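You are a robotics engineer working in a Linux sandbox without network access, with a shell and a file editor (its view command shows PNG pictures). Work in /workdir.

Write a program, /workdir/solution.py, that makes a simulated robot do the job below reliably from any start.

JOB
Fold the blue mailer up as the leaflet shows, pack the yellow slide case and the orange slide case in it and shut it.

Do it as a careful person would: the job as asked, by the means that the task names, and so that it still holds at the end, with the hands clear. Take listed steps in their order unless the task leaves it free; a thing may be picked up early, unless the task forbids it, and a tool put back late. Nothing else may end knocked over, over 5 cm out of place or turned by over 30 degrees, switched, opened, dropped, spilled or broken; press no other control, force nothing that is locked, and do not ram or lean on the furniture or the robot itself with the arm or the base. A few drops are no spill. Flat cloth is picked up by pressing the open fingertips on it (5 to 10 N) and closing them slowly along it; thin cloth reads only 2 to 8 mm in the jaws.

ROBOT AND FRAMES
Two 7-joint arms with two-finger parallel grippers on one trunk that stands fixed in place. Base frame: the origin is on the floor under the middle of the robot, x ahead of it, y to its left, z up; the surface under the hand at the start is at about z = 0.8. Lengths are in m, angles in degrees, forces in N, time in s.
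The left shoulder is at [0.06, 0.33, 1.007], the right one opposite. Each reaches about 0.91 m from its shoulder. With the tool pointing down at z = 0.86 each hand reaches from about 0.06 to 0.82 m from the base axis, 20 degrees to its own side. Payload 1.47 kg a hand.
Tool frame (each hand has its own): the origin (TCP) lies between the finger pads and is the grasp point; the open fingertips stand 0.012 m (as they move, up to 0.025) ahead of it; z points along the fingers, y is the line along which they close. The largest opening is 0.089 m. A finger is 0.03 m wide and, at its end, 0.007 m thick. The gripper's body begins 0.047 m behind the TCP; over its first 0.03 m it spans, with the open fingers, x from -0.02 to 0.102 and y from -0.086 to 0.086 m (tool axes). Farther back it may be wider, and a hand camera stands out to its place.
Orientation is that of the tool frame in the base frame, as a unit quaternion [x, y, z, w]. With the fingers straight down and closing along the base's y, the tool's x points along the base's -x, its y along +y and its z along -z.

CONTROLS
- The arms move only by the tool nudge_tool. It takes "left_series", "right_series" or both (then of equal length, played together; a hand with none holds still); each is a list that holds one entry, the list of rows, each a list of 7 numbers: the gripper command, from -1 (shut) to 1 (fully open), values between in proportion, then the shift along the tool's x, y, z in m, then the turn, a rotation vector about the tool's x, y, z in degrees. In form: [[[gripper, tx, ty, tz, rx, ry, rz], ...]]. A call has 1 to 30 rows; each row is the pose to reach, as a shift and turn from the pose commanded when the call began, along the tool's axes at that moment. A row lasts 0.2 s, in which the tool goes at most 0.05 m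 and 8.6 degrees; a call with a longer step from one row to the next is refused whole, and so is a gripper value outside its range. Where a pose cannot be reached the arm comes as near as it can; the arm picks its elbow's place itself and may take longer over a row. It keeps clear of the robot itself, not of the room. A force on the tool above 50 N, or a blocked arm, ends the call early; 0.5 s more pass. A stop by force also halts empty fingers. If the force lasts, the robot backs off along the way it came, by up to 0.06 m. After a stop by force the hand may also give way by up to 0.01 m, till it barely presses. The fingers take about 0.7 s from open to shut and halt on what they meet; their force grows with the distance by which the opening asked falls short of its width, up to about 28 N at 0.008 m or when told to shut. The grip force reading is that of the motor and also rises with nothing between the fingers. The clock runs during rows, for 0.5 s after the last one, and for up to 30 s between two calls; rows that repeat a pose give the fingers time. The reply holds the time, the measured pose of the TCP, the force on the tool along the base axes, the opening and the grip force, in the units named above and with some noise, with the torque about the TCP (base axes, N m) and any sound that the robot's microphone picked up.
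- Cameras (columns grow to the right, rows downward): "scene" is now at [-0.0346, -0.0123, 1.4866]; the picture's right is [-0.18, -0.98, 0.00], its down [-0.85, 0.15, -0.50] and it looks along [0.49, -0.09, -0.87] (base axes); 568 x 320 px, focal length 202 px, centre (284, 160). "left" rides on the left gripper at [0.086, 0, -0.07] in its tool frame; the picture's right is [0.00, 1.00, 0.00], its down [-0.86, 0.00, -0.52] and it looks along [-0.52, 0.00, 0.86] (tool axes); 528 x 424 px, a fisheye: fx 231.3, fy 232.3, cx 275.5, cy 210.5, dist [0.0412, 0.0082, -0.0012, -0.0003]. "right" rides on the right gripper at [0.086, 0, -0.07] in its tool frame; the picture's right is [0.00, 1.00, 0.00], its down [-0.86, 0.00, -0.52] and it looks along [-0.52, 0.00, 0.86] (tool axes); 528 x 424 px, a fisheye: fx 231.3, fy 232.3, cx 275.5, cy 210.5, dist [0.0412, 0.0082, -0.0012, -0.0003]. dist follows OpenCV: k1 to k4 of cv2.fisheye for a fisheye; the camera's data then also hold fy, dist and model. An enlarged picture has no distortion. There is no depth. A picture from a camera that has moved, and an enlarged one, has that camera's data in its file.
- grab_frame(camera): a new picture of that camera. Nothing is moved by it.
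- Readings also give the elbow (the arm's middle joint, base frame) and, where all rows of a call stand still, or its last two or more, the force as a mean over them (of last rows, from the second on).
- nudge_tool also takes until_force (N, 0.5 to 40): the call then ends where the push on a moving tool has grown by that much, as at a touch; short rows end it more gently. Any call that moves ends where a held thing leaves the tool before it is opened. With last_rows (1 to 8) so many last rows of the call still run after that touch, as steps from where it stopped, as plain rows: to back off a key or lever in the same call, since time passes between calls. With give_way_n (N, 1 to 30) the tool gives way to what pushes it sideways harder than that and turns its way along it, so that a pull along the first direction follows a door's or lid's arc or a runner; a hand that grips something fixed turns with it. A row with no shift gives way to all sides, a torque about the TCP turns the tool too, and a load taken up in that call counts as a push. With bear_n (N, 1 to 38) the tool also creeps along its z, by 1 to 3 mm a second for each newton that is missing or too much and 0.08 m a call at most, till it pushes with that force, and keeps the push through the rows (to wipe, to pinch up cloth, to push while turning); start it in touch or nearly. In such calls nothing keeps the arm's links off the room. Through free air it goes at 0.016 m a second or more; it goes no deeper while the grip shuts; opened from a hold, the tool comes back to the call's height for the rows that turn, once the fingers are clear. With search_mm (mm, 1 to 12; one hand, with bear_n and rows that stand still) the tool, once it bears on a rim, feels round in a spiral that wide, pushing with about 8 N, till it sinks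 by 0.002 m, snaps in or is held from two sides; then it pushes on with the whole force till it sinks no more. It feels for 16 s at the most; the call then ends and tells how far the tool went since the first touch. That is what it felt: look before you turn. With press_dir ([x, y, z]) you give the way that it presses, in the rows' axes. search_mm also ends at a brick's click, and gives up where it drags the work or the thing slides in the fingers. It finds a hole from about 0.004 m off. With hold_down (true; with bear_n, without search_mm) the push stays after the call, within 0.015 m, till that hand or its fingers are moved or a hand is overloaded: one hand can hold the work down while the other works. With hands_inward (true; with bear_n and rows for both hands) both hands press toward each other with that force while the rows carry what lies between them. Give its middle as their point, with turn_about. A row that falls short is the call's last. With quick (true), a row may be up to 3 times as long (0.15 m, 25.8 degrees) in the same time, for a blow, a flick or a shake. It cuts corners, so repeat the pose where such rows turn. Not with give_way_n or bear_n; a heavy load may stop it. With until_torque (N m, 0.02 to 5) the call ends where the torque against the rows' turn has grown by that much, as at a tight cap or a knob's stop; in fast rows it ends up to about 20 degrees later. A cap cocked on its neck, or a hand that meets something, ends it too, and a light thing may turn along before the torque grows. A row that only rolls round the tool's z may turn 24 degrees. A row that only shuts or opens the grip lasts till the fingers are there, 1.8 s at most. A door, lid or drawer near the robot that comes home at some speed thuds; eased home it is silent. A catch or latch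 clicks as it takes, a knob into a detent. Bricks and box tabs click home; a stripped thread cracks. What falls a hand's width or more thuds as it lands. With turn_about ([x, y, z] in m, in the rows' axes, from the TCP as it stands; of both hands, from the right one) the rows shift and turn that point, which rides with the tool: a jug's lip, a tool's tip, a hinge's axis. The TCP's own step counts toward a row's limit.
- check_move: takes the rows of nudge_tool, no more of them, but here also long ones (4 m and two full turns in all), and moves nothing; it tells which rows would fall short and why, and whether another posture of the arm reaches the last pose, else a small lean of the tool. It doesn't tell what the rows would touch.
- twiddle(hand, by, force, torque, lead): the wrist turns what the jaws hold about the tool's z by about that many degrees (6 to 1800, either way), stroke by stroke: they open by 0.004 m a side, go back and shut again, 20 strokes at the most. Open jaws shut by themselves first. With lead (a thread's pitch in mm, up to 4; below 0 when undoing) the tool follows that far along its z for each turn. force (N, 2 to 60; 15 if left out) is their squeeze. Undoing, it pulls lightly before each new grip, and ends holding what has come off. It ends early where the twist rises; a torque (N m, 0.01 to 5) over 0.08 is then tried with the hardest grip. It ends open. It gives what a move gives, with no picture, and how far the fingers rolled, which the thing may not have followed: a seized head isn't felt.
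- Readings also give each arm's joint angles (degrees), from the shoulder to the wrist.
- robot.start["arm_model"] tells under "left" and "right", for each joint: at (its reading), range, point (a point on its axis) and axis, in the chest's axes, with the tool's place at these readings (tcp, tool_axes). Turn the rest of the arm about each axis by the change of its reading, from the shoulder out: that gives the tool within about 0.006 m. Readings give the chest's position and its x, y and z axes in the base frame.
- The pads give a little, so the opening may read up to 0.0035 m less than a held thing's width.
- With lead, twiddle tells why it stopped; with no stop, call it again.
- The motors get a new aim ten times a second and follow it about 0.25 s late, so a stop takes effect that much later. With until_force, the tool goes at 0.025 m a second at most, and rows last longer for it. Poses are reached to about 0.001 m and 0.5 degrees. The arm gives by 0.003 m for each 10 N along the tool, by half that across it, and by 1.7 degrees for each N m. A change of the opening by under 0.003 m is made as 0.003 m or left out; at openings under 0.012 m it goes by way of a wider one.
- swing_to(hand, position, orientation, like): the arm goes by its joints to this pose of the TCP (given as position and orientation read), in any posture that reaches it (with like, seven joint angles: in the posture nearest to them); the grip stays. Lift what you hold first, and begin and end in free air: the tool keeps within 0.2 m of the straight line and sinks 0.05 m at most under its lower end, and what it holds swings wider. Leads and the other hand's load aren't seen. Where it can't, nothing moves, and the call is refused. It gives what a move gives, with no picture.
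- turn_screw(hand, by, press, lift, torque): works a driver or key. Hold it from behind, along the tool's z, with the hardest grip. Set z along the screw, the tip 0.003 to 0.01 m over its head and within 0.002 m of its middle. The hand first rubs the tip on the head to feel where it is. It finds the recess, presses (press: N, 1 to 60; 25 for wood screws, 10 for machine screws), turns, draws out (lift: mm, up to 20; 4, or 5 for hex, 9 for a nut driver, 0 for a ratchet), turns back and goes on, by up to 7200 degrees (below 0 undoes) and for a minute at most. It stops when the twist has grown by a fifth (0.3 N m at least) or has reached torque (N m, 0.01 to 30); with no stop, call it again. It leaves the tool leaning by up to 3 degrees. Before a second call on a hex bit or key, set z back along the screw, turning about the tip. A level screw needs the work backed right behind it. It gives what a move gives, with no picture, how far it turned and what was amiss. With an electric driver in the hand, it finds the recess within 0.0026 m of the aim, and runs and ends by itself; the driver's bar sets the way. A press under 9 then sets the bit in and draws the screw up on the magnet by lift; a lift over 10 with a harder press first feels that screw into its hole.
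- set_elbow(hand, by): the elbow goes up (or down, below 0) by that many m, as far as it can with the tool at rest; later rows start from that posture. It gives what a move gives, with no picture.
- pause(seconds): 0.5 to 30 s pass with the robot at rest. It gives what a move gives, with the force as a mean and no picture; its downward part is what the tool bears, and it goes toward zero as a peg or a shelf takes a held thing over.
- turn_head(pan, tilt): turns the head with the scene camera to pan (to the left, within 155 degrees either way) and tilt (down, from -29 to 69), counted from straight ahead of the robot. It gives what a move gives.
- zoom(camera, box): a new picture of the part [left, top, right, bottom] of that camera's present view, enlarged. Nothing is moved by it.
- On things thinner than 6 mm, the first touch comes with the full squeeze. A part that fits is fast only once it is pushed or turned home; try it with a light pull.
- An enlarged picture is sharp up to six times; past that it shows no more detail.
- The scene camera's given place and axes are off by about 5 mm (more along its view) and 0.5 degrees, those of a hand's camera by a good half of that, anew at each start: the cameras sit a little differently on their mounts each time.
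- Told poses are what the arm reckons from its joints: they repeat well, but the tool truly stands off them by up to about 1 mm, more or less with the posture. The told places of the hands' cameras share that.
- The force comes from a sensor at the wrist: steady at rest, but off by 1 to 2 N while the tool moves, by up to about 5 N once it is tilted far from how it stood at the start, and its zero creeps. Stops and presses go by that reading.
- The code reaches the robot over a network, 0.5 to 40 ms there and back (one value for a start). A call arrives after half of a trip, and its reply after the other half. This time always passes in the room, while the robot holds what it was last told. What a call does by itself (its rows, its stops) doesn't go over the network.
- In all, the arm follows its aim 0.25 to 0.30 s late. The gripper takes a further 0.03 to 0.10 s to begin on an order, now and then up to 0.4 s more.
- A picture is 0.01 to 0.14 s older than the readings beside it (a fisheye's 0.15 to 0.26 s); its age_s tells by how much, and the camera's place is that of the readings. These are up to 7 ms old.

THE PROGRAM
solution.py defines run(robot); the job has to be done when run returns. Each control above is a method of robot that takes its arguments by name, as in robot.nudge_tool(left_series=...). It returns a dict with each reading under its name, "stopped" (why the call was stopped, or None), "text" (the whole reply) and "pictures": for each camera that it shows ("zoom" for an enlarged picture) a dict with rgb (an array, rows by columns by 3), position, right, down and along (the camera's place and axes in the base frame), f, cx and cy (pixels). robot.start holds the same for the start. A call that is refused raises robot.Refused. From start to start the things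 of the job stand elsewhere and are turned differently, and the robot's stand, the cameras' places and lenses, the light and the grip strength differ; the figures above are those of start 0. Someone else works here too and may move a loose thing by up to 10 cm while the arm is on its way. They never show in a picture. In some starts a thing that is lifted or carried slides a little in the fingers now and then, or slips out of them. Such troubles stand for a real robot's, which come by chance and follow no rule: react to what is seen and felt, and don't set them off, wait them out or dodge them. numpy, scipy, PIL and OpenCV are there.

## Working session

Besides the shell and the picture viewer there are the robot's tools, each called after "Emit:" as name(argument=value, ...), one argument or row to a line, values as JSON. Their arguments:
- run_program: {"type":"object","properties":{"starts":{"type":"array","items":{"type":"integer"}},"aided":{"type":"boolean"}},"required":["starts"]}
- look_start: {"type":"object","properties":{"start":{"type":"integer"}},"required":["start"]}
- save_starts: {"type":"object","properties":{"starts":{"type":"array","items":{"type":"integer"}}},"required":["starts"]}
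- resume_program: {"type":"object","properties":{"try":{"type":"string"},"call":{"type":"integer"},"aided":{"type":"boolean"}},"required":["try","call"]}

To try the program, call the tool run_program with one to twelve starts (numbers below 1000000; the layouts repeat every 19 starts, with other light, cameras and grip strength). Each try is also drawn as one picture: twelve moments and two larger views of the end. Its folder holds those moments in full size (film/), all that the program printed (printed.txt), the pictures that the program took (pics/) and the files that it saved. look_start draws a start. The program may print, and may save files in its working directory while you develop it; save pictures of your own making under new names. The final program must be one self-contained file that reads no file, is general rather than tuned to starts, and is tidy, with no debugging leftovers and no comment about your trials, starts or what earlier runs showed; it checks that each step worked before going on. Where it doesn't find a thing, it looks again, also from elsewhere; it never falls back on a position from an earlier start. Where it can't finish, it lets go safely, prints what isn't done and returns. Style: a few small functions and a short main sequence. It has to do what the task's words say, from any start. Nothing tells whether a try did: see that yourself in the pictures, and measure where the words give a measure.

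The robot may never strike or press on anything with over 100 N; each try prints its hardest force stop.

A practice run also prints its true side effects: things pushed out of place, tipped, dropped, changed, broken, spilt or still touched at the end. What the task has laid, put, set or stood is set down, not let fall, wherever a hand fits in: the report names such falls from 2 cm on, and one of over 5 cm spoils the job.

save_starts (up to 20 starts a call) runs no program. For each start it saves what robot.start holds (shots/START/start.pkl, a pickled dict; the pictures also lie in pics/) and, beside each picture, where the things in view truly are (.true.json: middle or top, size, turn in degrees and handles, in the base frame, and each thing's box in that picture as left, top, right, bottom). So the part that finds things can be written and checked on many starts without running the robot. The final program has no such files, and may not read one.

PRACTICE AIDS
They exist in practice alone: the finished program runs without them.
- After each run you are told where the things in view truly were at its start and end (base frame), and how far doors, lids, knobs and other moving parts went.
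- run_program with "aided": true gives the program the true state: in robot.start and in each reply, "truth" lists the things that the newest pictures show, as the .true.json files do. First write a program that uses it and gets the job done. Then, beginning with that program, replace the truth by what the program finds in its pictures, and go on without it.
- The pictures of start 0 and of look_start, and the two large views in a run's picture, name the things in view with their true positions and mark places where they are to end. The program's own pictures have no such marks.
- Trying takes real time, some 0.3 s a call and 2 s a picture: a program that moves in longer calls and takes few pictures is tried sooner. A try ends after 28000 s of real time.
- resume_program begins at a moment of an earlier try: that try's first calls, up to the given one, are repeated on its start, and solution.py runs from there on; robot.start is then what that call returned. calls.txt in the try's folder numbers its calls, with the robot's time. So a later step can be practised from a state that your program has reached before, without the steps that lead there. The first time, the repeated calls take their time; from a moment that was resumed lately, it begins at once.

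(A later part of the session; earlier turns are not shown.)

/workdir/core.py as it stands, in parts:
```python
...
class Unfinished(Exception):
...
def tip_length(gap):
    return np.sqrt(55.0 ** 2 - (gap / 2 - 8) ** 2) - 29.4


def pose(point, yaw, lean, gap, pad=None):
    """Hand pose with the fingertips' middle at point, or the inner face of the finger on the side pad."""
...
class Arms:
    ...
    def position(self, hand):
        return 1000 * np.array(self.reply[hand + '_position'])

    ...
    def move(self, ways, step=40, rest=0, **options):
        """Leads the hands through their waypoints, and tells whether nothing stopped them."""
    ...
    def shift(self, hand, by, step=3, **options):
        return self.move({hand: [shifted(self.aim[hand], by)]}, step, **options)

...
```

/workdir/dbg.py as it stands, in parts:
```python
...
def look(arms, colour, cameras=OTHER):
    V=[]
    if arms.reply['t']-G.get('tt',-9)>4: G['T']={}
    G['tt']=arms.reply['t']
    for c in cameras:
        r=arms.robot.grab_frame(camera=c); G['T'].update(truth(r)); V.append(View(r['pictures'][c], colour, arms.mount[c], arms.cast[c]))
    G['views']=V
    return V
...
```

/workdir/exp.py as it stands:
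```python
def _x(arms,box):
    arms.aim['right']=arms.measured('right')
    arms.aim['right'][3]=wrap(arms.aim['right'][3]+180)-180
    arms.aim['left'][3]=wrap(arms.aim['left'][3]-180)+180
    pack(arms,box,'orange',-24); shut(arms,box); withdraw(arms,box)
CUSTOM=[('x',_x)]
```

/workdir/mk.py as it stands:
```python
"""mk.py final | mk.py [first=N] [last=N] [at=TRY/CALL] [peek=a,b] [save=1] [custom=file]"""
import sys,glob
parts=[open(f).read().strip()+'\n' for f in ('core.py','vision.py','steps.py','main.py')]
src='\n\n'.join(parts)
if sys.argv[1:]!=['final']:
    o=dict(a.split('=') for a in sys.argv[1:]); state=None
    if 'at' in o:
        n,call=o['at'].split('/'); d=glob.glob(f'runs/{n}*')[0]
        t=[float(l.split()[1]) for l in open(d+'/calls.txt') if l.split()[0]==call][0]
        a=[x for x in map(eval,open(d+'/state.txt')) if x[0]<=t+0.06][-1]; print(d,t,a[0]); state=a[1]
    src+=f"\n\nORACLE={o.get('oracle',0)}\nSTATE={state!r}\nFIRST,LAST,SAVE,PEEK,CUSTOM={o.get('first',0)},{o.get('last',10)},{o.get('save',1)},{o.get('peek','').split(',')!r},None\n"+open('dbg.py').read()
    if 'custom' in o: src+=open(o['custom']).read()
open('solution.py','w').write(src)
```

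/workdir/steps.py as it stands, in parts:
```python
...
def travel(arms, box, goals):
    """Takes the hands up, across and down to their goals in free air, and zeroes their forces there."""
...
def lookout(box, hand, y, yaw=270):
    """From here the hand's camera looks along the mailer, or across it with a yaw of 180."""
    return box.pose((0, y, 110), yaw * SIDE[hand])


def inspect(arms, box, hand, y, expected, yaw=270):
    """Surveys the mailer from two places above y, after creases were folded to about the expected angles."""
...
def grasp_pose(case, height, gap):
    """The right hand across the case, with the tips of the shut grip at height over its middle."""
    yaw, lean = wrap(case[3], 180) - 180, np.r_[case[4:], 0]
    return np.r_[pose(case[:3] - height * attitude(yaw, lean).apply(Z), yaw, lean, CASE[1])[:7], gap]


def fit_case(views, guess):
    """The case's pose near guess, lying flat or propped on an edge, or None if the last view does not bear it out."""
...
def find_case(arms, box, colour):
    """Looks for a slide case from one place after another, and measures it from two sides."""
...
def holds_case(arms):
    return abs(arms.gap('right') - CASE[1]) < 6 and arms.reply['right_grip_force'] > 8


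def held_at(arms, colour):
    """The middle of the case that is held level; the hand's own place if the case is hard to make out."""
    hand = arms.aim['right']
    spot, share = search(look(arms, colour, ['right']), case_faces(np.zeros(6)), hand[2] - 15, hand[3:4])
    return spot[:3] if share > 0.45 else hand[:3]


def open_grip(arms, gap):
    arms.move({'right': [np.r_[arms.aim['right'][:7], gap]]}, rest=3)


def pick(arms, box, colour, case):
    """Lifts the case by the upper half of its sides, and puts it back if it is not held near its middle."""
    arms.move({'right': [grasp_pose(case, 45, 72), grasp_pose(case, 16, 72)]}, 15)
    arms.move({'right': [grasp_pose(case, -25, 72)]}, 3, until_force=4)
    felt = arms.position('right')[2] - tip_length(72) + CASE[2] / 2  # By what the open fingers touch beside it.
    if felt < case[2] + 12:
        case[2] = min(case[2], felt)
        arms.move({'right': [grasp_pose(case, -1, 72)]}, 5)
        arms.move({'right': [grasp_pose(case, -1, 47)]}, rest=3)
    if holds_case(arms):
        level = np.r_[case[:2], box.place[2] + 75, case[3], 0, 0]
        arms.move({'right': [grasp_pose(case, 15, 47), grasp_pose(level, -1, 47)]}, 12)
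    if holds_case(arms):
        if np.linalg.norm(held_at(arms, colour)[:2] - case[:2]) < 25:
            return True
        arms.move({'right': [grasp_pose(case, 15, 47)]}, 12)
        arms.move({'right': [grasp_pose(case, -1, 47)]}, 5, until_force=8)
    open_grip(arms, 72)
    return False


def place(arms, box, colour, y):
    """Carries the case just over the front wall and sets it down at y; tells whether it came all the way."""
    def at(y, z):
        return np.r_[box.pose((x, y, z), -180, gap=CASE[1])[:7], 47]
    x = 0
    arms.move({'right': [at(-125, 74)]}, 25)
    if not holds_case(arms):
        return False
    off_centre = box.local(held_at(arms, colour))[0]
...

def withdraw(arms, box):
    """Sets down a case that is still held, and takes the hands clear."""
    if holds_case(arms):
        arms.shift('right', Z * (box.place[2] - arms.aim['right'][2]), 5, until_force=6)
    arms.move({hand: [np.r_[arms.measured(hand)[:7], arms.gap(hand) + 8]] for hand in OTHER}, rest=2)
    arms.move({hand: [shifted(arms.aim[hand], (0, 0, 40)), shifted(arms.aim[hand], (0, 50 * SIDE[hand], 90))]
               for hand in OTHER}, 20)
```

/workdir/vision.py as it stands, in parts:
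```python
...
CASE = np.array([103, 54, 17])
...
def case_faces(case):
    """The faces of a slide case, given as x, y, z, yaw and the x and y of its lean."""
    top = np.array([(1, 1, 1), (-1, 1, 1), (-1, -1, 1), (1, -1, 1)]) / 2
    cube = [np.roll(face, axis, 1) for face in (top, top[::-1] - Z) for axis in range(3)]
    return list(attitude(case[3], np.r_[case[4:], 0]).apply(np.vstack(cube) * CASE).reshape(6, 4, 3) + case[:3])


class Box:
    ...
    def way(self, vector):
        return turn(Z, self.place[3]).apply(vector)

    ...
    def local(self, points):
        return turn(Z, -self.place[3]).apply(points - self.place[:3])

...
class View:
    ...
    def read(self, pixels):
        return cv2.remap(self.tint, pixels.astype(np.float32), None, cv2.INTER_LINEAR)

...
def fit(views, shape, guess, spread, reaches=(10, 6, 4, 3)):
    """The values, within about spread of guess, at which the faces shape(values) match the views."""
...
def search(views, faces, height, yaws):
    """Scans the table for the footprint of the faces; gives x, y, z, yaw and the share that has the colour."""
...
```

View /workdir/pics/a.png

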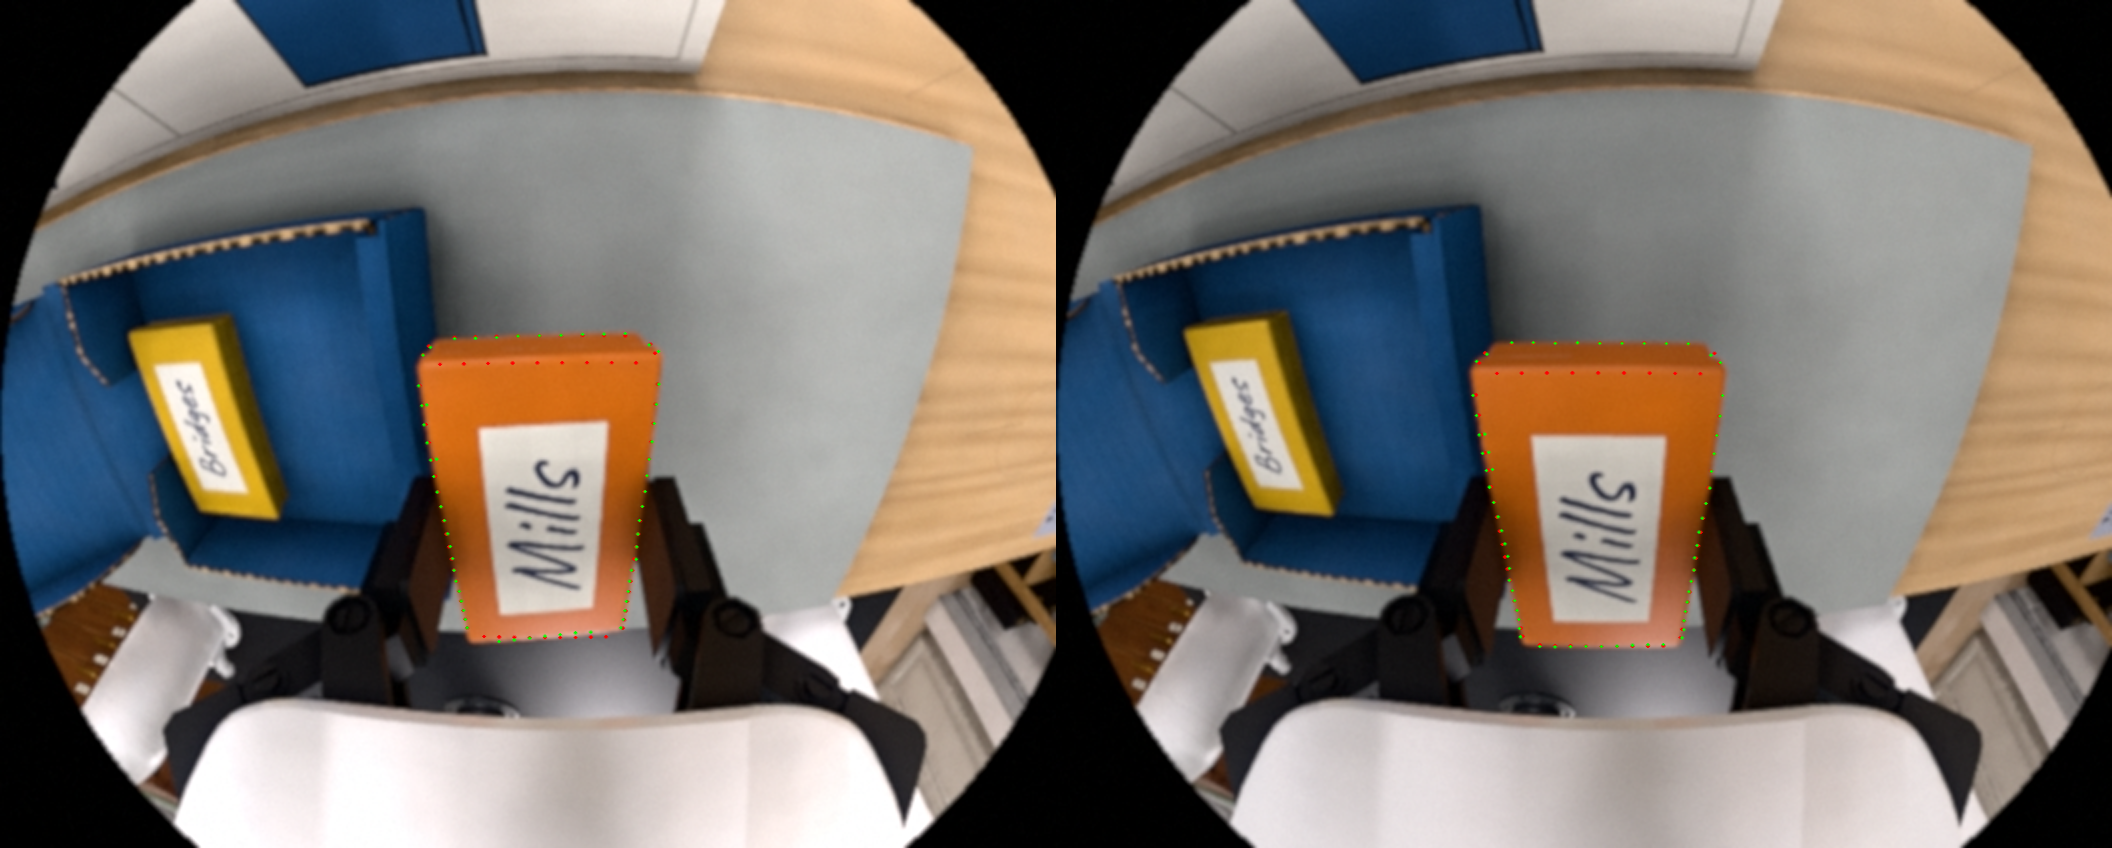

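```bash
cd /workdir && python - <<'E'
s=open('steps.py').read()
a,b=s.index("def held_at("),s.index("def withdraw(")
new='''def held_at(arms, colour):
    """The middle of the case that is held level; the hand's own place if the case is hard to make out."""
    hand, views = arms.aim['right'], look(arms, colour, ['right'])
    spot, share = search(views, case_faces(np.zeros(6)), hand[2] - 15, hand[3:4])
    case = fit(views, case_faces, np.r_[spot - (0, 0, 6, 0), 0, 0], np.array([10, 10, 6, 4, 0, 0]), (20, 12, 6, 4))
    return case[:3] if share > 0.45 else hand[:3]


def open_grip(arms, gap):
    arms.move({'right': [np.r_[arms.aim['right'][:7], gap]]}, rest=3)


def pick(arms, box, colour, case, gap):
    """Feels what the case lies on, lifts it by the upper half of its sides, and puts it back if it is held askew."""
    arms.move({'right': [grasp_pose(case, 45, gap), grasp_pose(case, 16, gap)]}, 15)
    arms.move({'right': [grasp_pose(case, -25, gap)]}, 3, until_force=4)
    felt = arms.position('right')[2] - tip_length(gap) + CASE[2] / 2
    if felt < case[2] + 12:
        case = np.r_[case[:2], min(case[2], felt), case[3:]]
        arms.move({'right': [grasp_pose(case, -1, gap)]}, 5)
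        arms.move({'right': [grasp_pose(case, -1, 47)]}, rest=3)
    if holds_case(arms):
        level = np.r_[case[:2], box.place[2] + 75, case[3], 0, 0]
        arms.move({'right': [grasp_pose(case, 15, 47), grasp_pose(level, -1, 47)]}, 12)
    if holds_case(arms):
        if np.linalg.norm(held_at(arms, colour)[:2] - case[:2]) < 25:
            return True
        arms.move({'right': [grasp_pose(case, 15, 47)]}, 12)
        arms.move({'right': [grasp_pose(case, -1, 47)]}, 5, until_force=8)
    open_grip(arms, gap)
    return False


def place(arms, box, colour, y):
    """Carries the case just over the front wall and sets it down at y; tells whether it came all the way."""
    def at(x, y, z):
        return np.r_[box.pose((x, y, z), -180, gap=CASE[1])[:7], 47]
    arms.move({'right': [at(0, -125, 74)]}, 25)
    if not holds_case(arms):
        return False
    x = -np.clip(box.local(held_at(arms, colour))[0], -55, 55)
    arms.move({'right': [at(x, -125, 74), at(x, -24, 74)]}, 25)
    if y > 0:
        arms.move({'right': [at(x, -20, 35), at(x, y, 25)]}, 12)
    if holds_case(arms):
        arms.move({'right': [at(x, y, 9.5)]}, 5, until_force=8)
    arrived = holds_case(arms)
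    open_grip(arms, 60)
    arms.shift('right', 25 * Z, 10)
    return arrived


def lies_packed(box, case, y):
    """Whether the case lies flat at y on the mailer's base, clear of where the wings and the tuck go."""
    corners = box.local(np.vstack(case_faces(case))) - (0, y, 0)
    return (abs(corners[:, :2]) < (63, 36)).all() and corners[:, 2].mean() < 23 and np.hypot(*case[4:]) < 11


def pack(arms, box, colour, y):
    for gap in (72, 72, 61, 72, 61, 72):
        inspect(arms, box, 'right', 0, {}, 180)
        case = find_case(arms, box, colour)
        if not lies_packed(box, case, y) and pick(arms, box, colour, case, gap) and place(arms, box, colour, y):
            travel(arms, box, {'right': lookout(box, 'right', 0, 180)})
            case = fit_case(look(arms, colour, ['right']), np.r_[box.at((0, y, 12)), box.place[3]])
        if case is not None and lies_packed(box, case, y):
            return
    raise Unfinished(f'the {colour} slide case does not lie flat in the mailer')


'''
open('steps.py','w').write(s[:a]+new+s[b:])
E
python mk.py at=058_start190/377 custom=exp.py peek=case
```

```text
runs/058_start190 677.2 0
```

Emit:
resume_program(
  try="058_start190",
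  call=377,
  aided=true,
)

```text
start 190: the program ran to its end; ended at 788 s after 64 calls; force stops 0; side effects: none; picture: runs/063_start190/film.png
truly, at the start (base frame, m): blue mailer middle [0.33, 0.018, 0.816], turned 0.0 degrees; yellow slide case middle [0.262, -0.24, 0.824], turned 0.0 degrees; blue mailer inside top [0.33, 0.02, 0.818], turned 0.0 degrees; orange slide case middle [0.396, -0.299, 0.823], turned 24.0 degrees; blue mailer right back ear middle [0.429, 0.117, 0.816], turned to 0.0 degrees (shut 90.0, open 0.0); blue mailer right side middle [0.429, 0.018, 0.816], turned to -0.0 degrees (shut 90.0, open 0.0); blue mailer back wall middle [0.33, 0.118, 0.816], turned to -0.0 degrees (shut 90.0, open 0.0); packing board middle [0.33, 0.045, 0.807], turned -90.0 degrees; mailer leaflet middle [0.58, 0.045, 0.933], turned -90.0 degrees; blue mailer right lid wing middle [0.419, 0.215, 0.816], turned to 0.0 degrees (shut 90.0, open 0.0); blue mailer lid middle [0.33, 0.212, 0.816], turned to 0.0 degrees (shut 90.0, open 0.0); blue mailer right front ear middle [0.429, -0.083, 0.816], turned to -0.0 degrees (shut 90.0, open 0.0); blue mailer front wall middle [0.33, -0.081, 0.816], turned to -0.0 degrees (shut 90.0, open 0.0); blue mailer left back ear middle [0.231, 0.117, 0.816], turned to 0.0 degrees (shut 90.0, open 0.0); blue mailer left side middle [0.231, 0.018, 0.816], turned to -0.0 degrees (shut 90.0, open 0.0); blue mailer wall top middle [0.33, -0.107, 0.816], turned to 0.0 degrees (shut 90.0, open 0.0)
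truly, at the end (base frame, m): blue mailer middle [0.363, 0.018, 0.816], turned -3.0 degrees; blue mailer inside top [0.363, 0.019, 0.818], turned -3.0 degrees; orange slide case middle [0.363, -0.005, 0.827], turned -3.0 degrees; blue mailer wall top middle [0.36, -0.056, 0.862], turned to 82.0 degrees (shut 90.0, open 0.0); blue mailer lid flap middle [0.36, -0.048, 0.842], turned to 86.5 degrees (shut 90.0, open 0.0); blue mailer front wall middle [0.359, -0.059, 0.839], turned to 89.4 degrees (shut 90.0, open 0.0); blue mailer inner wall middle [0.36, -0.052, 0.84], turned to 97.0 degrees (shut 90.0, open 0.0); blue mailer lid middle [0.363, 0.025, 0.861], turned to 93.1 degrees (shut 90.0, open 0.0); blue mailer back wall middle [0.367, 0.095, 0.839], turned to 87.4 degrees (shut 90.0, open 0.0); blue mailer right back ear middle [0.418, 0.089, 0.839], turned to 89.3 degrees (shut 90.0, open 0.0); blue mailer right lid wing middle [0.431, 0.019, 0.844], turned to 102.9 degrees (shut 90.0, open 0.0); blue mailer right side middle [0.44, 0.014, 0.839], turned to 89.2 degrees (shut 90.0, open 0.0); blue mailer left side middle [0.287, 0.021, 0.839], turned to 89.7 degrees (shut 90.0, open 0.0); packing board middle [0.33, 0.045, 0.807], turned -90.0 degrees; mailer leaflet middle [0.58, 0.045, 0.933], turned -90.0 degrees; loan card middle [0.53, 0.45, 0.801], turned -180.0 degrees
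truly, parts that move: blue mailer right back ear turns from 90 (shut) to 0 (open) degrees: 0 at the start, 0 to 90.1 on the way, 89.3 at the end; blue mailer right side turns from 90 (shut) to 0 (open) degrees: -0 at the start, -0 to 89.2 on the way, 89.2 at the end; blue mailer back wall turns from 90 (shut) to 0 (open) degrees: -0 at the start, -0 to 90.6 on the way, 87.4 at the end; blue mailer right lid wing turns from 90 (shut) to 0 (open) degrees: 0 at the start, 0 to 102.9 on the way, 102.9 at the end; blue mailer lid turns from 90 (shut) to 0 (open) degrees: 0 at the start, 0 to 93.1 on the way, 93.1 at the end; blue mailer right front ear turns from 90 (shut) to 0 (open) degrees: -0 at the start, -0 to 89.6 on the way, 89.6 at the end; blue mailer front wall turns from 90 (shut) to 0 (open) degrees: -0 at the start, -0 to 89.6 on the way, 89.4 at the end; blue mailer left back ear turns from 90 (shut) to 0 (open) degrees: 0 at the start, 0 to 90.1 on the way, 89.4 at the end
all done 787.7
```

```bash
cd /workdir && cut -c1-130 runs/063_start190/log.txt | head -40; cat lg.py
```

```text
== x 677.2 [ 10 -14 -19 152  47  61 -42] [ 31 -34 -10 142  -6  72  28]
   sv1 t=684 [157, 109] [-1.5  1.2 -0.5]   5.4s
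   cs2 [ 412.4 -376.2  819.    21.5    0.     0. ] [35, 42] err [ 0.4  1.8 10. ] -0.5 tilt 0
    697.8 pick r e=0.3,-0.6,0.3 F=0.1,0.1,-0.1 g=72.4/0 
      case 3 o [-1.  1. 26.] 0 0
    701.2 pick r e=0.7,-0.7,0.7 F=0.4,0.5,1.2 g=72.4/0 
      case 4 o [ -1.   1. -14.] 0 0
    702.4 pick r e=0.0,-0.6,0.3 F=-0.3,0.0,-0.1 g=72.4/0 
      case 5 o [-1.  1. -2.] 0 0
    704.2 pick r e=0.4,-0.9,0.4 F=-1.7,0.2,5.3 g=54.7/27 
      case 6 o [-2.  0. -2.] -1 0
    706.4 pick r e=0.2,-0.7,0.5 F=0.2,0.1,-1.2 g=54.7/28 
      case 7 o [-2.  0. -1.] -1 0
    709.5 place r e=-0.4,-0.1,0.2 F=0.3,0.0,-0.6 g=54.7/27 
      case 8 o [-2. -1. -2.] 0 1
    711.6 place r e=-0.2,0.0,-0.2 F=-0.1,-0.4,-0.8 g=54.7/27 
      case 9 o [-1.  0. -3.] -1 1
    714.8 place r e=-0.2,-0.7,0.6 F=-0.8,-0.4,1.7 g=54.7/28 
      case 10 o [-1. -0. -3.] -1 1
    716.4 open_grip r e=-0.1,-0.5,-0.3 F=-0.4,0.3,0.2 g=59.9/1 
    717.6 place r e=-0.4,-0.9,-0.3 F=0.0,0.0,-0.1 g=59.9/0 
      case 11 o [-0.  0. 22.] -1 0
   cs12 [364.4  -3.8 835.1  -2.7   0.    0. ] [41] err [2.4 2.2 8.1] 0.3 tilt 0
   sv13 t=726 [139, 98] [-1.4  2.5 -0.5]   5.4s
    739.0 lower_lid r e=0.2,-1.1,-0.2 F=0.0,-0.3,-0.1 g=40.3/0 l e=-0.0,-0.4,-0.2 F=-0.1,-0.1,-0.4 g=54.7/0 
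    745.1 lower_lid l e=0.1,0.5,-0.2 F=-0.5,1.1,0.6 g=59.9/0 
    747.3 lower_lid r e=0.7,-0.4,0.7 F=0.0,-0.2,-0.1 g=40.3/0 
    751.6 lower_lid r e=0.1,-1.2,-0.6 F=0.1,-3.2,-0.3 g=40.3/0 
    753.5 lower_lid r e=-0.3,-0.9,-0.9 F=-0.3,-3.1,-1.3 g=40.3/0 l e=0.6,-0.0,2.8 F=-2.0,2.5,6.2 g=56.3/2 
    755.5 lower_lid r e=-0.3,-0.6,-0.4 F=0.0,-0.3,-0.1 g=40.3/0 
    756.9 lower_lid l e=0.7,0.3,0.4 F=-0.5,0.7,2.0 g=55.6/0 
    769.3 lower_lid l e=0.5,0.3,-0.1 F=0.0,-0.3,-0.4 g=55.3/0 
   sv14 t=779 [80, 80] [2.5 1.4 0.3] LID=90/93  5.8s
    785.7 withdraw l e=0.0,0.0,-0.1 F=0.0,-0.5,-0.4 g=63.2/0 r e=0.0,0.0,0.0 F=0.0,-0.1,-0.1 g=7.9/0 
    787.7 withdraw l e=0.3,0.4,0.1 F=0.1,-0.6,-0.4 g=63.2/0 r e=1.0,-1.0,-0.5 F=0.3,-0.3,-0.4 g=7.9/0 
all done 787.7
import sys,re
t=open(sys.argv[1]).read()
if len(sys.argv)>2: t=t[t.index(sys.argv[2]):]
if len(sys.argv)>3 and sys.argv[3] in t: t=t[:t.index(sys.argv[3])]
t=re.sub(r'\n +peek +\[[^]]*\]',' |',t); t=re.sub(r' [NF][FB]E=\d+','',t); t=re.sub(r' +',' ',t); t=re.sub(r' \d\.\ds\n','\n',t)
print(t)
```

```bash
cd /workdir && python mk.py
```

```text
(no output)
```

Emit:
run_program(
  starts=[76,77,78,81,83,85,87,89,90,91,93,94],
  aided=true,
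)

```text
start 76: the program ran to its end; ended at 762 s after 375 calls; force stops 0; side effects: none; picture: runs/064_start76/film.png
truly, at the start (base frame, m): blue mailer middle [0.33, 0.018, 0.816], turned 0.0 degrees; yellow slide case middle [0.262, -0.24, 0.824], turned 0.0 degrees; blue mailer inside top [0.33, 0.02, 0.818], turned 0.0 degrees; orange slide case middle [0.396, -0.299, 0.823], turned 24.0 degrees; blue mailer right side middle [0.429, 0.018, 0.816], turned to -0.0 degrees (shut 90.0, open 0.0); blue mailer right back ear middle [0.429, 0.117, 0.816], turned to 0.0 degrees (shut 90.0, open 0.0); mailer leaflet middle [0.58, 0.045, 0.933], turned -90.0 degrees; blue mailer back wall middle [0.33, 0.118, 0.816], turned to -0.0 degrees (shut 90.0, open 0.0); packing board middle [0.33, 0.045, 0.807], turned -90.0 degrees; blue mailer right front ear middle [0.429, -0.083, 0.816], turned to -0.0 degrees (shut 90.0, open 0.0); blue mailer front wall middle [0.33, -0.081, 0.816], turned to -0.0 degrees (shut 90.0, open 0.0); blue mailer left side middle [0.231, 0.018, 0.816], turned to -0.0 degrees (shut 90.0, open 0.0); blue mailer right lid wing middle [0.419, 0.215, 0.816], turned to 0.0 degrees (shut 90.0, open 0.0); blue mailer lid middle [0.33, 0.212, 0.816], turned to 0.0 degrees (shut 90.0, open 0.0); blue mailer left back ear middle [0.231, 0.117, 0.816], turned to 0.0 degrees (shut 90.0, open 0.0); blue mailer wall top middle [0.33, -0.107, 0.816], turned to 0.0 degrees (shut 90.0, open 0.0)
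truly, at the end (base frame, m): blue mailer middle [0.36, 0.021, 0.816], turned -1.0 degrees; blue mailer inside top [0.36, 0.023, 0.818], turned -1.0 degrees; blue mailer wall top middle [0.36, -0.053, 0.862], turned to 81.0 degrees (shut 90.0, open 0.0); blue mailer lid flap middle [0.36, -0.045, 0.843], turned to 87.7 degrees (shut 90.0, open 0.0); blue mailer front wall middle [0.36, -0.056, 0.839], turned to 89.4 degrees (shut 90.0, open 0.0); blue mailer inner wall middle [0.36, -0.049, 0.84], turned to 97.9 degrees (shut 90.0, open 0.0); blue mailer lid middle [0.36, 0.027, 0.861], turned to 92.0 degrees (shut 90.0, open 0.0); blue mailer back wall middle [0.361, 0.098, 0.839], turned to 88.1 degrees (shut 90.0, open 0.0); blue mailer left back ear middle [0.31, 0.095, 0.839], turned to 89.4 degrees (shut 90.0, open 0.0); blue mailer right back ear middle [0.413, 0.094, 0.839], turned to 89.4 degrees (shut 90.0, open 0.0); blue mailer right lid wing middle [0.429, 0.024, 0.845], turned to 101.7 degrees (shut 90.0, open 0.0); blue mailer left lid wing middle [0.292, 0.025, 0.845], turned to 101.9 degrees (shut 90.0, open 0.0); blue mailer right side middle [0.437, 0.02, 0.839], turned to 89.1 degrees (shut 90.0, open 0.0); blue mailer left side middle [0.283, 0.022, 0.839], turned to 89.1 degrees (shut 90.0, open 0.0); packing board middle [0.33, 0.045, 0.807], turned -90.0 degrees; mailer leaflet middle [0.58, 0.045, 0.933], turned -90.0 degrees
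truly, parts that move: blue mailer right side turns from 90 (shut) to 0 (open) degrees: -0 at the start, -0 to 142.1 on the way, 89.1 at the end; blue mailer right back ear turns from 90 (shut) to 0 (open) degrees: 0 at the start, -17.2 to 148.7 on the way, 89.4 at the end; blue mailer back wall turns from 90 (shut) to 0 (open) degrees: -0 at the start, -0.1 to 90.6 on the way, 88.1 at the end; blue mailer right front ear turns from 90 (shut) to 0 (open) degrees: -0 at the start, -17.2 to 147.1 on the way, 89.6 at the end; blue mailer front wall turns from 90 (shut) to 0 (open) degrees: -0 at the start, -0 to 90.6 on the way, 89.4 at the end; blue mailer left side turns from 90 (shut) to 0 (open) degrees: -0 at the start, -0 to 146.4 on the way, 89.1 at the end; blue mailer right lid wing turns from 90 (shut) to 0 (open) degrees: 0 at the start, 0 to 172 on the way, 101.7 at the end; blue mailer lid turns from 90 (shut) to 0 (open) degrees: 0 at the start, -0.1 to 92 on the way, 92 at the end
all done 752.8

start 77: the program ran to its end; ended at 783 s after 389 calls; force stops 0; side effects: none; picture: runs/064_start77/film.png
truly, at the start (base frame, m): blue mailer middle [0.317, 0.115, 0.816], turned 0.0 degrees; yellow slide case middle [0.235, -0.147, 0.824], turned -84.0 degrees; blue mailer inside top [0.317, 0.117, 0.818], turned 0.0 degrees; orange slide case middle [0.385, -0.133, 0.824], turned -15.0 degrees; blue mailer inner wall middle [0.317, -0.035, 0.816], turned to 0.0 degrees (shut 90.0, open 0.0); blue mailer wall top middle [0.317, -0.01, 0.816], turned to 0.0 degrees (shut 90.0, open 0.0); blue mailer right front ear middle [0.416, 0.014, 0.816], turned to -0.0 degrees (shut 90.0, open 0.0); blue mailer front wall middle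 [0.317, 0.016, 0.816], turned to -0.0 degrees (shut 90.0, open 0.0); blue mailer left front ear middle [0.218, 0.013, 0.816], turned to -0.0 degrees (shut 90.0, open 0.0); mailer leaflet middle [0.58, 0.145, 0.933], turned -90.0 degrees; blue mailer right side middle [0.416, 0.116, 0.816], turned to 0.0 degrees (shut 90.0, open 0.0); blue mailer right back ear middle [0.415, 0.214, 0.816], turned to 0.0 degrees (shut 90.0, open 0.0); blue mailer back wall middle [0.316, 0.215, 0.816], turned to -0.0 degrees (shut 90.0, open 0.0); packing board middle [0.317, 0.142, 0.807], turned -90.0 degrees; blue mailer left side middle [0.217, 0.115, 0.816], turned to 0.0 degrees (shut 90.0, open 0.0); blue mailer left back ear middle [0.217, 0.214, 0.816], turned to 0.0 degrees (shut 90.0, open 0.0)
truly, at the end (base frame, m): blue mailer middle [0.361, 0.108, 0.816], turned -2.0 degrees; blue mailer inside top [0.361, 0.109, 0.818], turned -2.0 degrees; blue mailer wall top middle [0.359, 0.034, 0.862], turned to 84.8 degrees (shut 90.0, open 0.0); blue mailer front wall middle [0.358, 0.031, 0.839], turned to 89.4 degrees (shut 90.0, open 0.0); blue mailer inner wall middle [0.359, 0.038, 0.84], turned to 94.3 degrees (shut 90.0, open 0.0); blue mailer lid flap middle [0.359, 0.043, 0.839], turned to 85.1 degrees (shut 90.0, open 0.0); blue mailer lid middle [0.361, 0.115, 0.859], turned to 94.5 degrees (shut 90.0, open 0.0); blue mailer back wall middle [0.364, 0.185, 0.839], turned to 87.4 degrees (shut 90.0, open 0.0); blue mailer left back ear middle [0.312, 0.183, 0.839], turned to 89.4 degrees (shut 90.0, open 0.0); blue mailer right back ear middle [0.415, 0.179, 0.839], turned to 89.4 degrees (shut 90.0, open 0.0); blue mailer right lid wing middle [0.43, 0.11, 0.842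], turned to 101.8 degrees (shut 90.0, open 0.0); blue mailer left lid wing middle [0.293, 0.115, 0.842], turned to 101.4 degrees (shut 90.0, open 0.0); blue mailer right side middle [0.438, 0.105, 0.839], turned to 89.5 degrees (shut 90.0, open 0.0); blue mailer left side middle [0.285, 0.11, 0.839], turned to 90.1 degrees (shut 90.0, open 0.0); packing board middle [0.317, 0.142, 0.807], turned -90.0 degrees; mailer leaflet middle [0.58, 0.145, 0.933], turned -90.0 degrees
truly, parts that move: blue mailer inner wall turns from 90 (shut) to 0 (open) degrees: 0 at the start, 0 to 109.1 on the way, 94.3 at the end; blue mailer wall top turns from 90 (shut) to 0 (open) degrees: 0 at the start, 0 to 98.3 on the way, 84.8 at the end; blue mailer right front ear turns from 90 (shut) to 0 (open) degrees: -0 at the start, -24.4 to 147.5 on the way, 89.6 at the end; blue mailer front wall turns from 90 (shut) to 0 (open) degrees: -0 at the start, -0.1 to 90.7 on the way, 89.4 at the end; blue mailer left front ear turns from 90 (shut) to 0 (open) degrees: -0 at the start, -20.7 to 148.5 on the way, 89.6 at the end; blue mailer right side turns from 90 (shut) to 0 (open) degrees: 0 at the start, 0 to 144.7 on the way, 89.5 at the end; blue mailer right back ear turns from 90 (shut) to 0 (open) degrees: 0 at the start, -24.4 to 144.9 on the way, 89.4 at the end; blue mailer back wall turns from 90 (shut) to 0 (open) degrees: -0 at the start, -0.1 to 90.6 on the way, 87.4 at the end
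all done 773.9

start 78: the program ran to its end; ended at 741 s after 350 calls; force stops 0; side effects: none; picture: runs/064_start78/film.png
truly, at the start (base frame, m): blue mailer middle [0.473, 0.166, 0.816], turned 0.0 degrees; yellow slide case middle [0.421, -0.11, 0.824], turned -92.0 degrees; blue mailer inside top [0.473, 0.168, 0.818], turned 0.0 degrees; orange slide case middle [0.537, -0.156, 0.822], turned 51.0 degrees; blue mailer inner wall middle [0.474, 0.016, 0.816], turned to 0.0 degrees (shut 90.0, open 0.0); blue mailer left front ear middle [0.374, 0.064, 0.816], turned to -0.0 degrees (shut 90.0, open 0.0); blue mailer left side middle [0.374, 0.166, 0.816], turned to 0.0 degrees (shut 90.0, open 0.0); blue mailer wall top middle [0.474, 0.041, 0.816], turned to 0.0 degrees (shut 90.0, open 0.0); blue mailer left back ear middle [0.373, 0.264, 0.816], turned to 0.0 degrees (shut 90.0, open 0.0); blue mailer front wall middle [0.473, 0.067, 0.816], turned to -0.0 degrees (shut 90.0, open 0.0); packing board middle [0.473, 0.193, 0.807], turned -90.0 degrees; blue mailer back wall middle [0.472, 0.266, 0.816], turned to -0.0 degrees (shut 90.0, open 0.0); blue mailer left lid wing middle [0.383, 0.362, 0.816], turned to 0.0 degrees (shut 90.0, open 0.0); blue mailer right front ear middle [0.573, 0.065, 0.816], turned to -0.0 degrees (shut 90.0, open 0.0); blue mailer lid middle [0.472, 0.36, 0.816], turned to 0.0 degrees (shut 90.0, open 0.0); blue mailer right side middle [0.572, 0.167, 0.816], turned to 0.0 degrees (shut 90.0, open 0.0)
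truly, at the end (base frame, m): blue mailer middle [0.473, 0.164, 0.816], turned 0.0 degrees; blue mailer inside top [0.473, 0.166, 0.818], turned 0.0 degrees; blue mailer wall top middle [0.473, 0.091, 0.862], turned to 80.8 degrees (shut 90.0, open 0.0); blue mailer front wall middle [0.473, 0.087, 0.839], turned to 89.4 degrees (shut 90.0, open 0.0); blue mailer inner wall middle [0.473, 0.094, 0.84], turned to 98.2 degrees (shut 90.0, open 0.0); blue mailer lid flap middle [0.473, 0.099, 0.841], turned to 86.1 degrees (shut 90.0, open 0.0); blue mailer lid middle [0.473, 0.171, 0.86], turned to 93.5 degrees (shut 90.0, open 0.0); blue mailer back wall middle [0.473, 0.242, 0.839], turned to 87.3 degrees (shut 90.0, open 0.0); blue mailer left back ear middle [0.421, 0.238, 0.839], turned to 89.3 degrees (shut 90.0, open 0.0); blue mailer right back ear middle [0.524, 0.238, 0.839], turned to 89.3 degrees (shut 90.0, open 0.0); blue mailer left lid wing middle [0.404, 0.168, 0.844], turned to 101.3 degrees (shut 90.0, open 0.0); blue mailer right lid wing middle [0.541, 0.168, 0.844], turned to 102.2 degrees (shut 90.0, open 0.0); blue mailer left side middle [0.396, 0.164, 0.839], turned to 89.3 degrees (shut 90.0, open 0.0); blue mailer right side middle [0.55, 0.164, 0.839], turned to 89.3 degrees (shut 90.0, open 0.0); packing board middle [0.473, 0.193, 0.807], turned -90.0 degrees; mailer leaflet middle [0.73, 0.195, 0.933], turned -90.0 degrees
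truly, parts that move: blue mailer inner wall turns from 90 (shut) to 0 (open) degrees: 0 at the start, 0 to 111.8 on the way, 98.2 at the end; blue mailer left front ear turns from 90 (shut) to 0 (open) degrees: -0 at the start, -26.5 to 147.4 on the way, 89.6 at the end; blue mailer left side turns from 90 (shut) to 0 (open) degrees: 0 at the start, 0 to 145.7 on the way, 89.3 at the end; blue mailer wall top turns from 90 (shut) to 0 (open) degrees: 0 at the start, 0 to 98.4 on the way, 80.8 at the end; blue mailer left back ear turns from 90 (shut) to 0 (open) degrees: 0 at the start, -26.4 to 149 on the way, 89.3 at the end; blue mailer front wall turns from 90 (shut) to 0 (open) degrees: -0 at the start, -0 to 90.6 on the way, 89.4 at the end; blue mailer back wall turns from 90 (shut) to 0 (open) degrees: -0 at the start, -0.1 to 90.5 on the way, 87.3 at the end; blue mailer left lid wing turns from 90 (shut) to 0 (open) degrees: 0 at the start, 0 to 171.2 on the way, 101.3 at the end
all done 731.9

start 81: the program ran to its end; ended at 755 s after 359 calls; force stops 0; side effects: none; picture: runs/064_start81/film.png
truly, at the start (base frame, m): blue mailer middle [0.32, 0.051, 0.816], turned 0.0 degrees; yellow slide case middle [0.25, -0.207, 0.824], turned 0.0 degrees; blue mailer inside top [0.32, 0.053, 0.818], turned 0.0 degrees; orange slide case middle [0.377, -0.211, 0.824], turned -22.0 degrees; mailer leaflet middle [0.58, 0.095, 0.933], turned -90.0 degrees; blue mailer right side middle [0.419, 0.051, 0.816], turned to 0.0 degrees (shut 90.0, open 0.0); blue mailer right back ear middle [0.419, 0.149, 0.816], turned to 0.0 degrees (shut 90.0, open 0.0); packing board middle [0.32, 0.078, 0.807], turned -90.0 degrees; blue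 mailer back wall middle [0.32, 0.15, 0.816], turned to -0.0 degrees (shut 90.0, open 0.0); blue mailer inner wall middle [0.319, -0.1, 0.816], turned to 0.0 degrees (shut 90.0, open 0.0); blue mailer right front ear middle [0.418, -0.051, 0.816], turned to -0.0 degrees (shut 90.0, open 0.0); blue mailer front wall middle [0.319, -0.048, 0.816], turned to -0.0 degrees (shut 90.0, open 0.0); blue mailer wall top middle [0.319, -0.074, 0.816], turned to 0.0 degrees (shut 90.0, open 0.0); blue mailer left side middle [0.22, 0.052, 0.816], turned to 0.0 degrees (shut 90.0, open 0.0); booklet middle [0.55, -0.36, 0.803], turned -97.0 degrees; booklet middle [0.55, -0.36, 0.801], turned -86.0 degrees
truly, at the end (base frame, m): blue mailer middle [0.362, 0.046, 0.816], turned -1.0 degrees; blue mailer inside top [0.362, 0.047, 0.818], turned -1.0 degrees; blue mailer wall top middle [0.361, -0.028, 0.862], turned to 79.9 degrees (shut 90.0, open 0.0); blue mailer lid flap middle [0.361, -0.021, 0.842], turned to 89.5 degrees (shut 90.0, open 0.0); blue mailer front wall middle [0.361, -0.031, 0.839], turned to 89.4 degrees (shut 90.0, open 0.0); blue mailer inner wall middle [0.361, -0.024, 0.84], turned to 99.1 degrees (shut 90.0, open 0.0); blue mailer lid middle [0.362, 0.051, 0.861], turned to 90.6 degrees (shut 90.0, open 0.0); blue mailer back wall middle [0.363, 0.122, 0.839], turned to 89.9 degrees (shut 90.0, open 0.0); blue mailer left back ear middle [0.312, 0.12, 0.839], turned to 89.5 degrees (shut 90.0, open 0.0); blue mailer right back ear middle [0.415, 0.118, 0.839], turned to 89.5 degrees (shut 90.0, open 0.0); blue mailer left lid wing middle [0.294, 0.049, 0.844], turned to 101.8 degrees (shut 90.0, open 0.0); blue mailer right lid wing middle [0.431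, 0.047, 0.844], turned to 101.8 degrees (shut 90.0, open 0.0); blue mailer left side middle [0.285, 0.047, 0.839], turned to 89.1 degrees (shut 90.0, open 0.0); blue mailer right side middle [0.439, 0.044, 0.839], turned to 89.1 degrees (shut 90.0, open 0.0); packing board middle [0.32, 0.078, 0.807], turned -90.0 degrees; mailer leaflet middle [0.58, 0.095, 0.933], turned -90.0 degrees
truly, parts that move: blue mailer right side turns from 90 (shut) to 0 (open) degrees: 0 at the start, 0 to 144.3 on the way, 89.1 at the end; blue mailer right back ear turns from 90 (shut) to 0 (open) degrees: 0 at the start, -23 to 147 on the way, 89.5 at the end; blue mailer back wall turns from 90 (shut) to 0 (open) degrees: -0 at the start, -0.1 to 90.5 on the way, 89.9 at the end; blue mailer inner wall turns from 90 (shut) to 0 (open) degrees: 0 at the start, 0 to 110.9 on the way, 99.1 at the end; blue mailer right front ear turns from 90 (shut) to 0 (open) degrees: -0 at the start, -23.1 to 148.3 on the way, 89.6 at the end; blue mailer front wall turns from 90 (shut) to 0 (open) degrees: -0 at the start, -0 to 90.7 on the way, 89.4 at the end; blue mailer wall top turns from 90 (shut) to 0 (open) degrees: 0 at the start, 0 to 98.3 on the way, 79.9 at the end; blue mailer left side turns from 90 (shut) to 0 (open) degrees: 0 at the start, 0 to 144.2 on the way, 89.1 at the end
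all done 745.9

start 83: the program ran to its end; ended at 792 s after 382 calls; force stops 1, the hardest at 50 N; side effects: none; picture: runs/064_start83/film.png
truly, at the start (base frame, m): blue mailer middle [0.33, 0.068, 0.816], turned 0.0 degrees; yellow slide case middle [0.25, -0.197, 0.824], turned -95.0 degrees; blue mailer inside top [0.33, 0.07, 0.818], turned 0.0 degrees; orange slide case middle [0.366, -0.238, 0.824], turned -99.0 degrees; blue mailer inner wall middle [0.33, -0.082, 0.816], turned to 0.0 degrees (shut 90.0, open 0.0); mailer leaflet middle [0.58, 0.095, 0.933], turned -90.0 degrees; blue mailer back wall middle [0.33, 0.168, 0.816], turned to -0.0 degrees (shut 90.0, open 0.0); blue mailer right back ear middle [0.429, 0.167, 0.816], turned to 0.0 degrees (shut 90.0, open 0.0); blue mailer right side middle [0.429, 0.068, 0.816], turned to 0.0 degrees (shut 90.0, open 0.0); blue mailer wall top middle [0.33, -0.057, 0.816], turned to 0.0 degrees (shut 90.0, open 0.0); packing board middle [0.33, 0.095, 0.807], turned -90.0 degrees; booklet middle [0.55, -0.36, 0.803], turned -97.0 degrees; booklet middle [0.55, -0.36, 0.801], turned -86.0 degrees; blue mailer right front ear middle [0.429, -0.033, 0.816], turned to -0.0 degrees (shut 90.0, open 0.0); blue mailer front wall middle [0.33, -0.031, 0.816], turned to -0.0 degrees (shut 90.0, open 0.0); blue mailer lid middle [0.33, 0.262, 0.816], turned to 0.0 degrees (shut 90.0, open 0.0)
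truly, at the end (base frame, m): blue mailer middle [0.361, 0.074, 0.816], turned 0.0 degrees; blue mailer inside top [0.361, 0.075, 0.818], turned 0.0 degrees; blue mailer wall top middle [0.36, 0.0, 0.862], turned to 82.5 degrees (shut 90.0, open 0.0); blue mailer lid flap middle [0.36, 0.008, 0.842], turned to 87.2 degrees (shut 90.0, open 0.0); blue mailer front wall middle [0.36, -0.003, 0.839], turned to 89.4 degrees (shut 90.0, open 0.0); blue mailer inner wall middle [0.36, 0.004, 0.84], turned to 96.5 degrees (shut 90.0, open 0.0); blue mailer lid middle [0.361, 0.08, 0.861], turned to 92.5 degrees (shut 90.0, open 0.0); blue mailer back wall middle [0.361, 0.151, 0.839], turned to 87.9 degrees (shut 90.0, open 0.0); blue mailer left back ear middle [0.31, 0.147, 0.839], turned to 89.4 degrees (shut 90.0, open 0.0); blue mailer right back ear middle [0.412, 0.147, 0.839], turned to 89.4 degrees (shut 90.0, open 0.0); blue mailer left lid wing middle [0.292, 0.078, 0.844], turned to 102.3 degrees (shut 90.0, open 0.0); blue mailer right lid wing middle [0.429, 0.077, 0.844], turned to 102.5 degrees (shut 90.0, open 0.0); blue mailer left side middle [0.284, 0.074, 0.839], turned to 89.2 degrees (shut 90.0, open 0.0); blue mailer right side middle [0.437, 0.073, 0.839], turned to 89.2 degrees (shut 90.0, open 0.0); packing board middle [0.33, 0.095, 0.807], turned -90.0 degrees; mailer leaflet middle [0.58, 0.095, 0.933], turned -90.0 degrees
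truly, parts that move: blue mailer inner wall turns from 90 (shut) to 0 (open) degrees: 0 at the start, 0 to 110.7 on the way, 96.5 at the end; blue mailer back wall turns from 90 (shut) to 0 (open) degrees: -0 at the start, -0.1 to 90.5 on the way, 87.9 at the end; blue mailer right back ear turns from 90 (shut) to 0 (open) degrees: 0 at the start, -24.2 to 145.9 on the way, 89.4 at the end; blue mailer right side turns from 90 (shut) to 0 (open) degrees: 0 at the start, 0 to 144.7 on the way, 89.2 at the end; blue mailer wall top turns from 90 (shut) to 0 (open) degrees: 0 at the start, 0 to 98.5 on the way, 82.5 at the end; blue mailer right front ear turns from 90 (shut) to 0 (open) degrees: -0 at the start, -24.2 to 146.5 on the way, 89.6 at the end; blue mailer front wall turns from 90 (shut) to 0 (open) degrees: -0 at the start, -0 to 90.7 on the way, 89.4 at the end; blue mailer lid turns from 90 (shut) to 0 (open) degrees: 0 at the start, -0.1 to 92.5 on the way, 92.5 at the end
all done 782.5

start 85: the program ran to its end; ended at 726 s after 347 calls; force stops 0; side effects: none; picture: runs/064_start85/film.png
truly, at the start (base frame, m): blue mailer middle [0.38, 0.168, 0.816], turned 0.0 degrees; yellow slide case middle [0.313, -0.122, 0.824], turned 83.0 degrees; blue mailer inside top [0.38, 0.17, 0.818], turned 0.0 degrees; orange slide case middle [0.436, -0.152, 0.822], turned -19.0 degrees; blue mailer back wall middle [0.38, 0.268, 0.816], turned to -0.0 degrees (shut 90.0, open 0.0); packing board middle [0.38, 0.195, 0.807], turned -90.0 degrees; blue mailer right side middle [0.479, 0.168, 0.816], turned to 0.0 degrees (shut 90.0, open 0.0); blue mailer right back ear middle [0.479, 0.267, 0.816], turned to 0.0 degrees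 (shut 90.0, open 0.0); mailer leaflet middle [0.63, 0.195, 0.933], turned -90.0 degrees; blue mailer left side middle [0.281, 0.168, 0.816], turned to 0.0 degrees (shut 90.0, open 0.0); blue mailer left back ear middle [0.281, 0.267, 0.816], turned to 0.0 degrees (shut 90.0, open 0.0); blue mailer front wall middle [0.38, 0.069, 0.816], turned to -0.0 degrees (shut 90.0, open 0.0); blue mailer lid middle [0.38, 0.362, 0.816], turned to 0.0 degrees (shut 90.0, open 0.0); blue mailer right front ear middle [0.479, 0.067, 0.816], turned to -0.0 degrees (shut 90.0, open 0.0); blue mailer right lid wing middle [0.469, 0.365, 0.816], turned to 0.0 degrees (shut 90.0, open 0.0); blue mailer wall top middle [0.38, 0.043, 0.816], turned to 0.0 degrees (shut 90.0, open 0.0)
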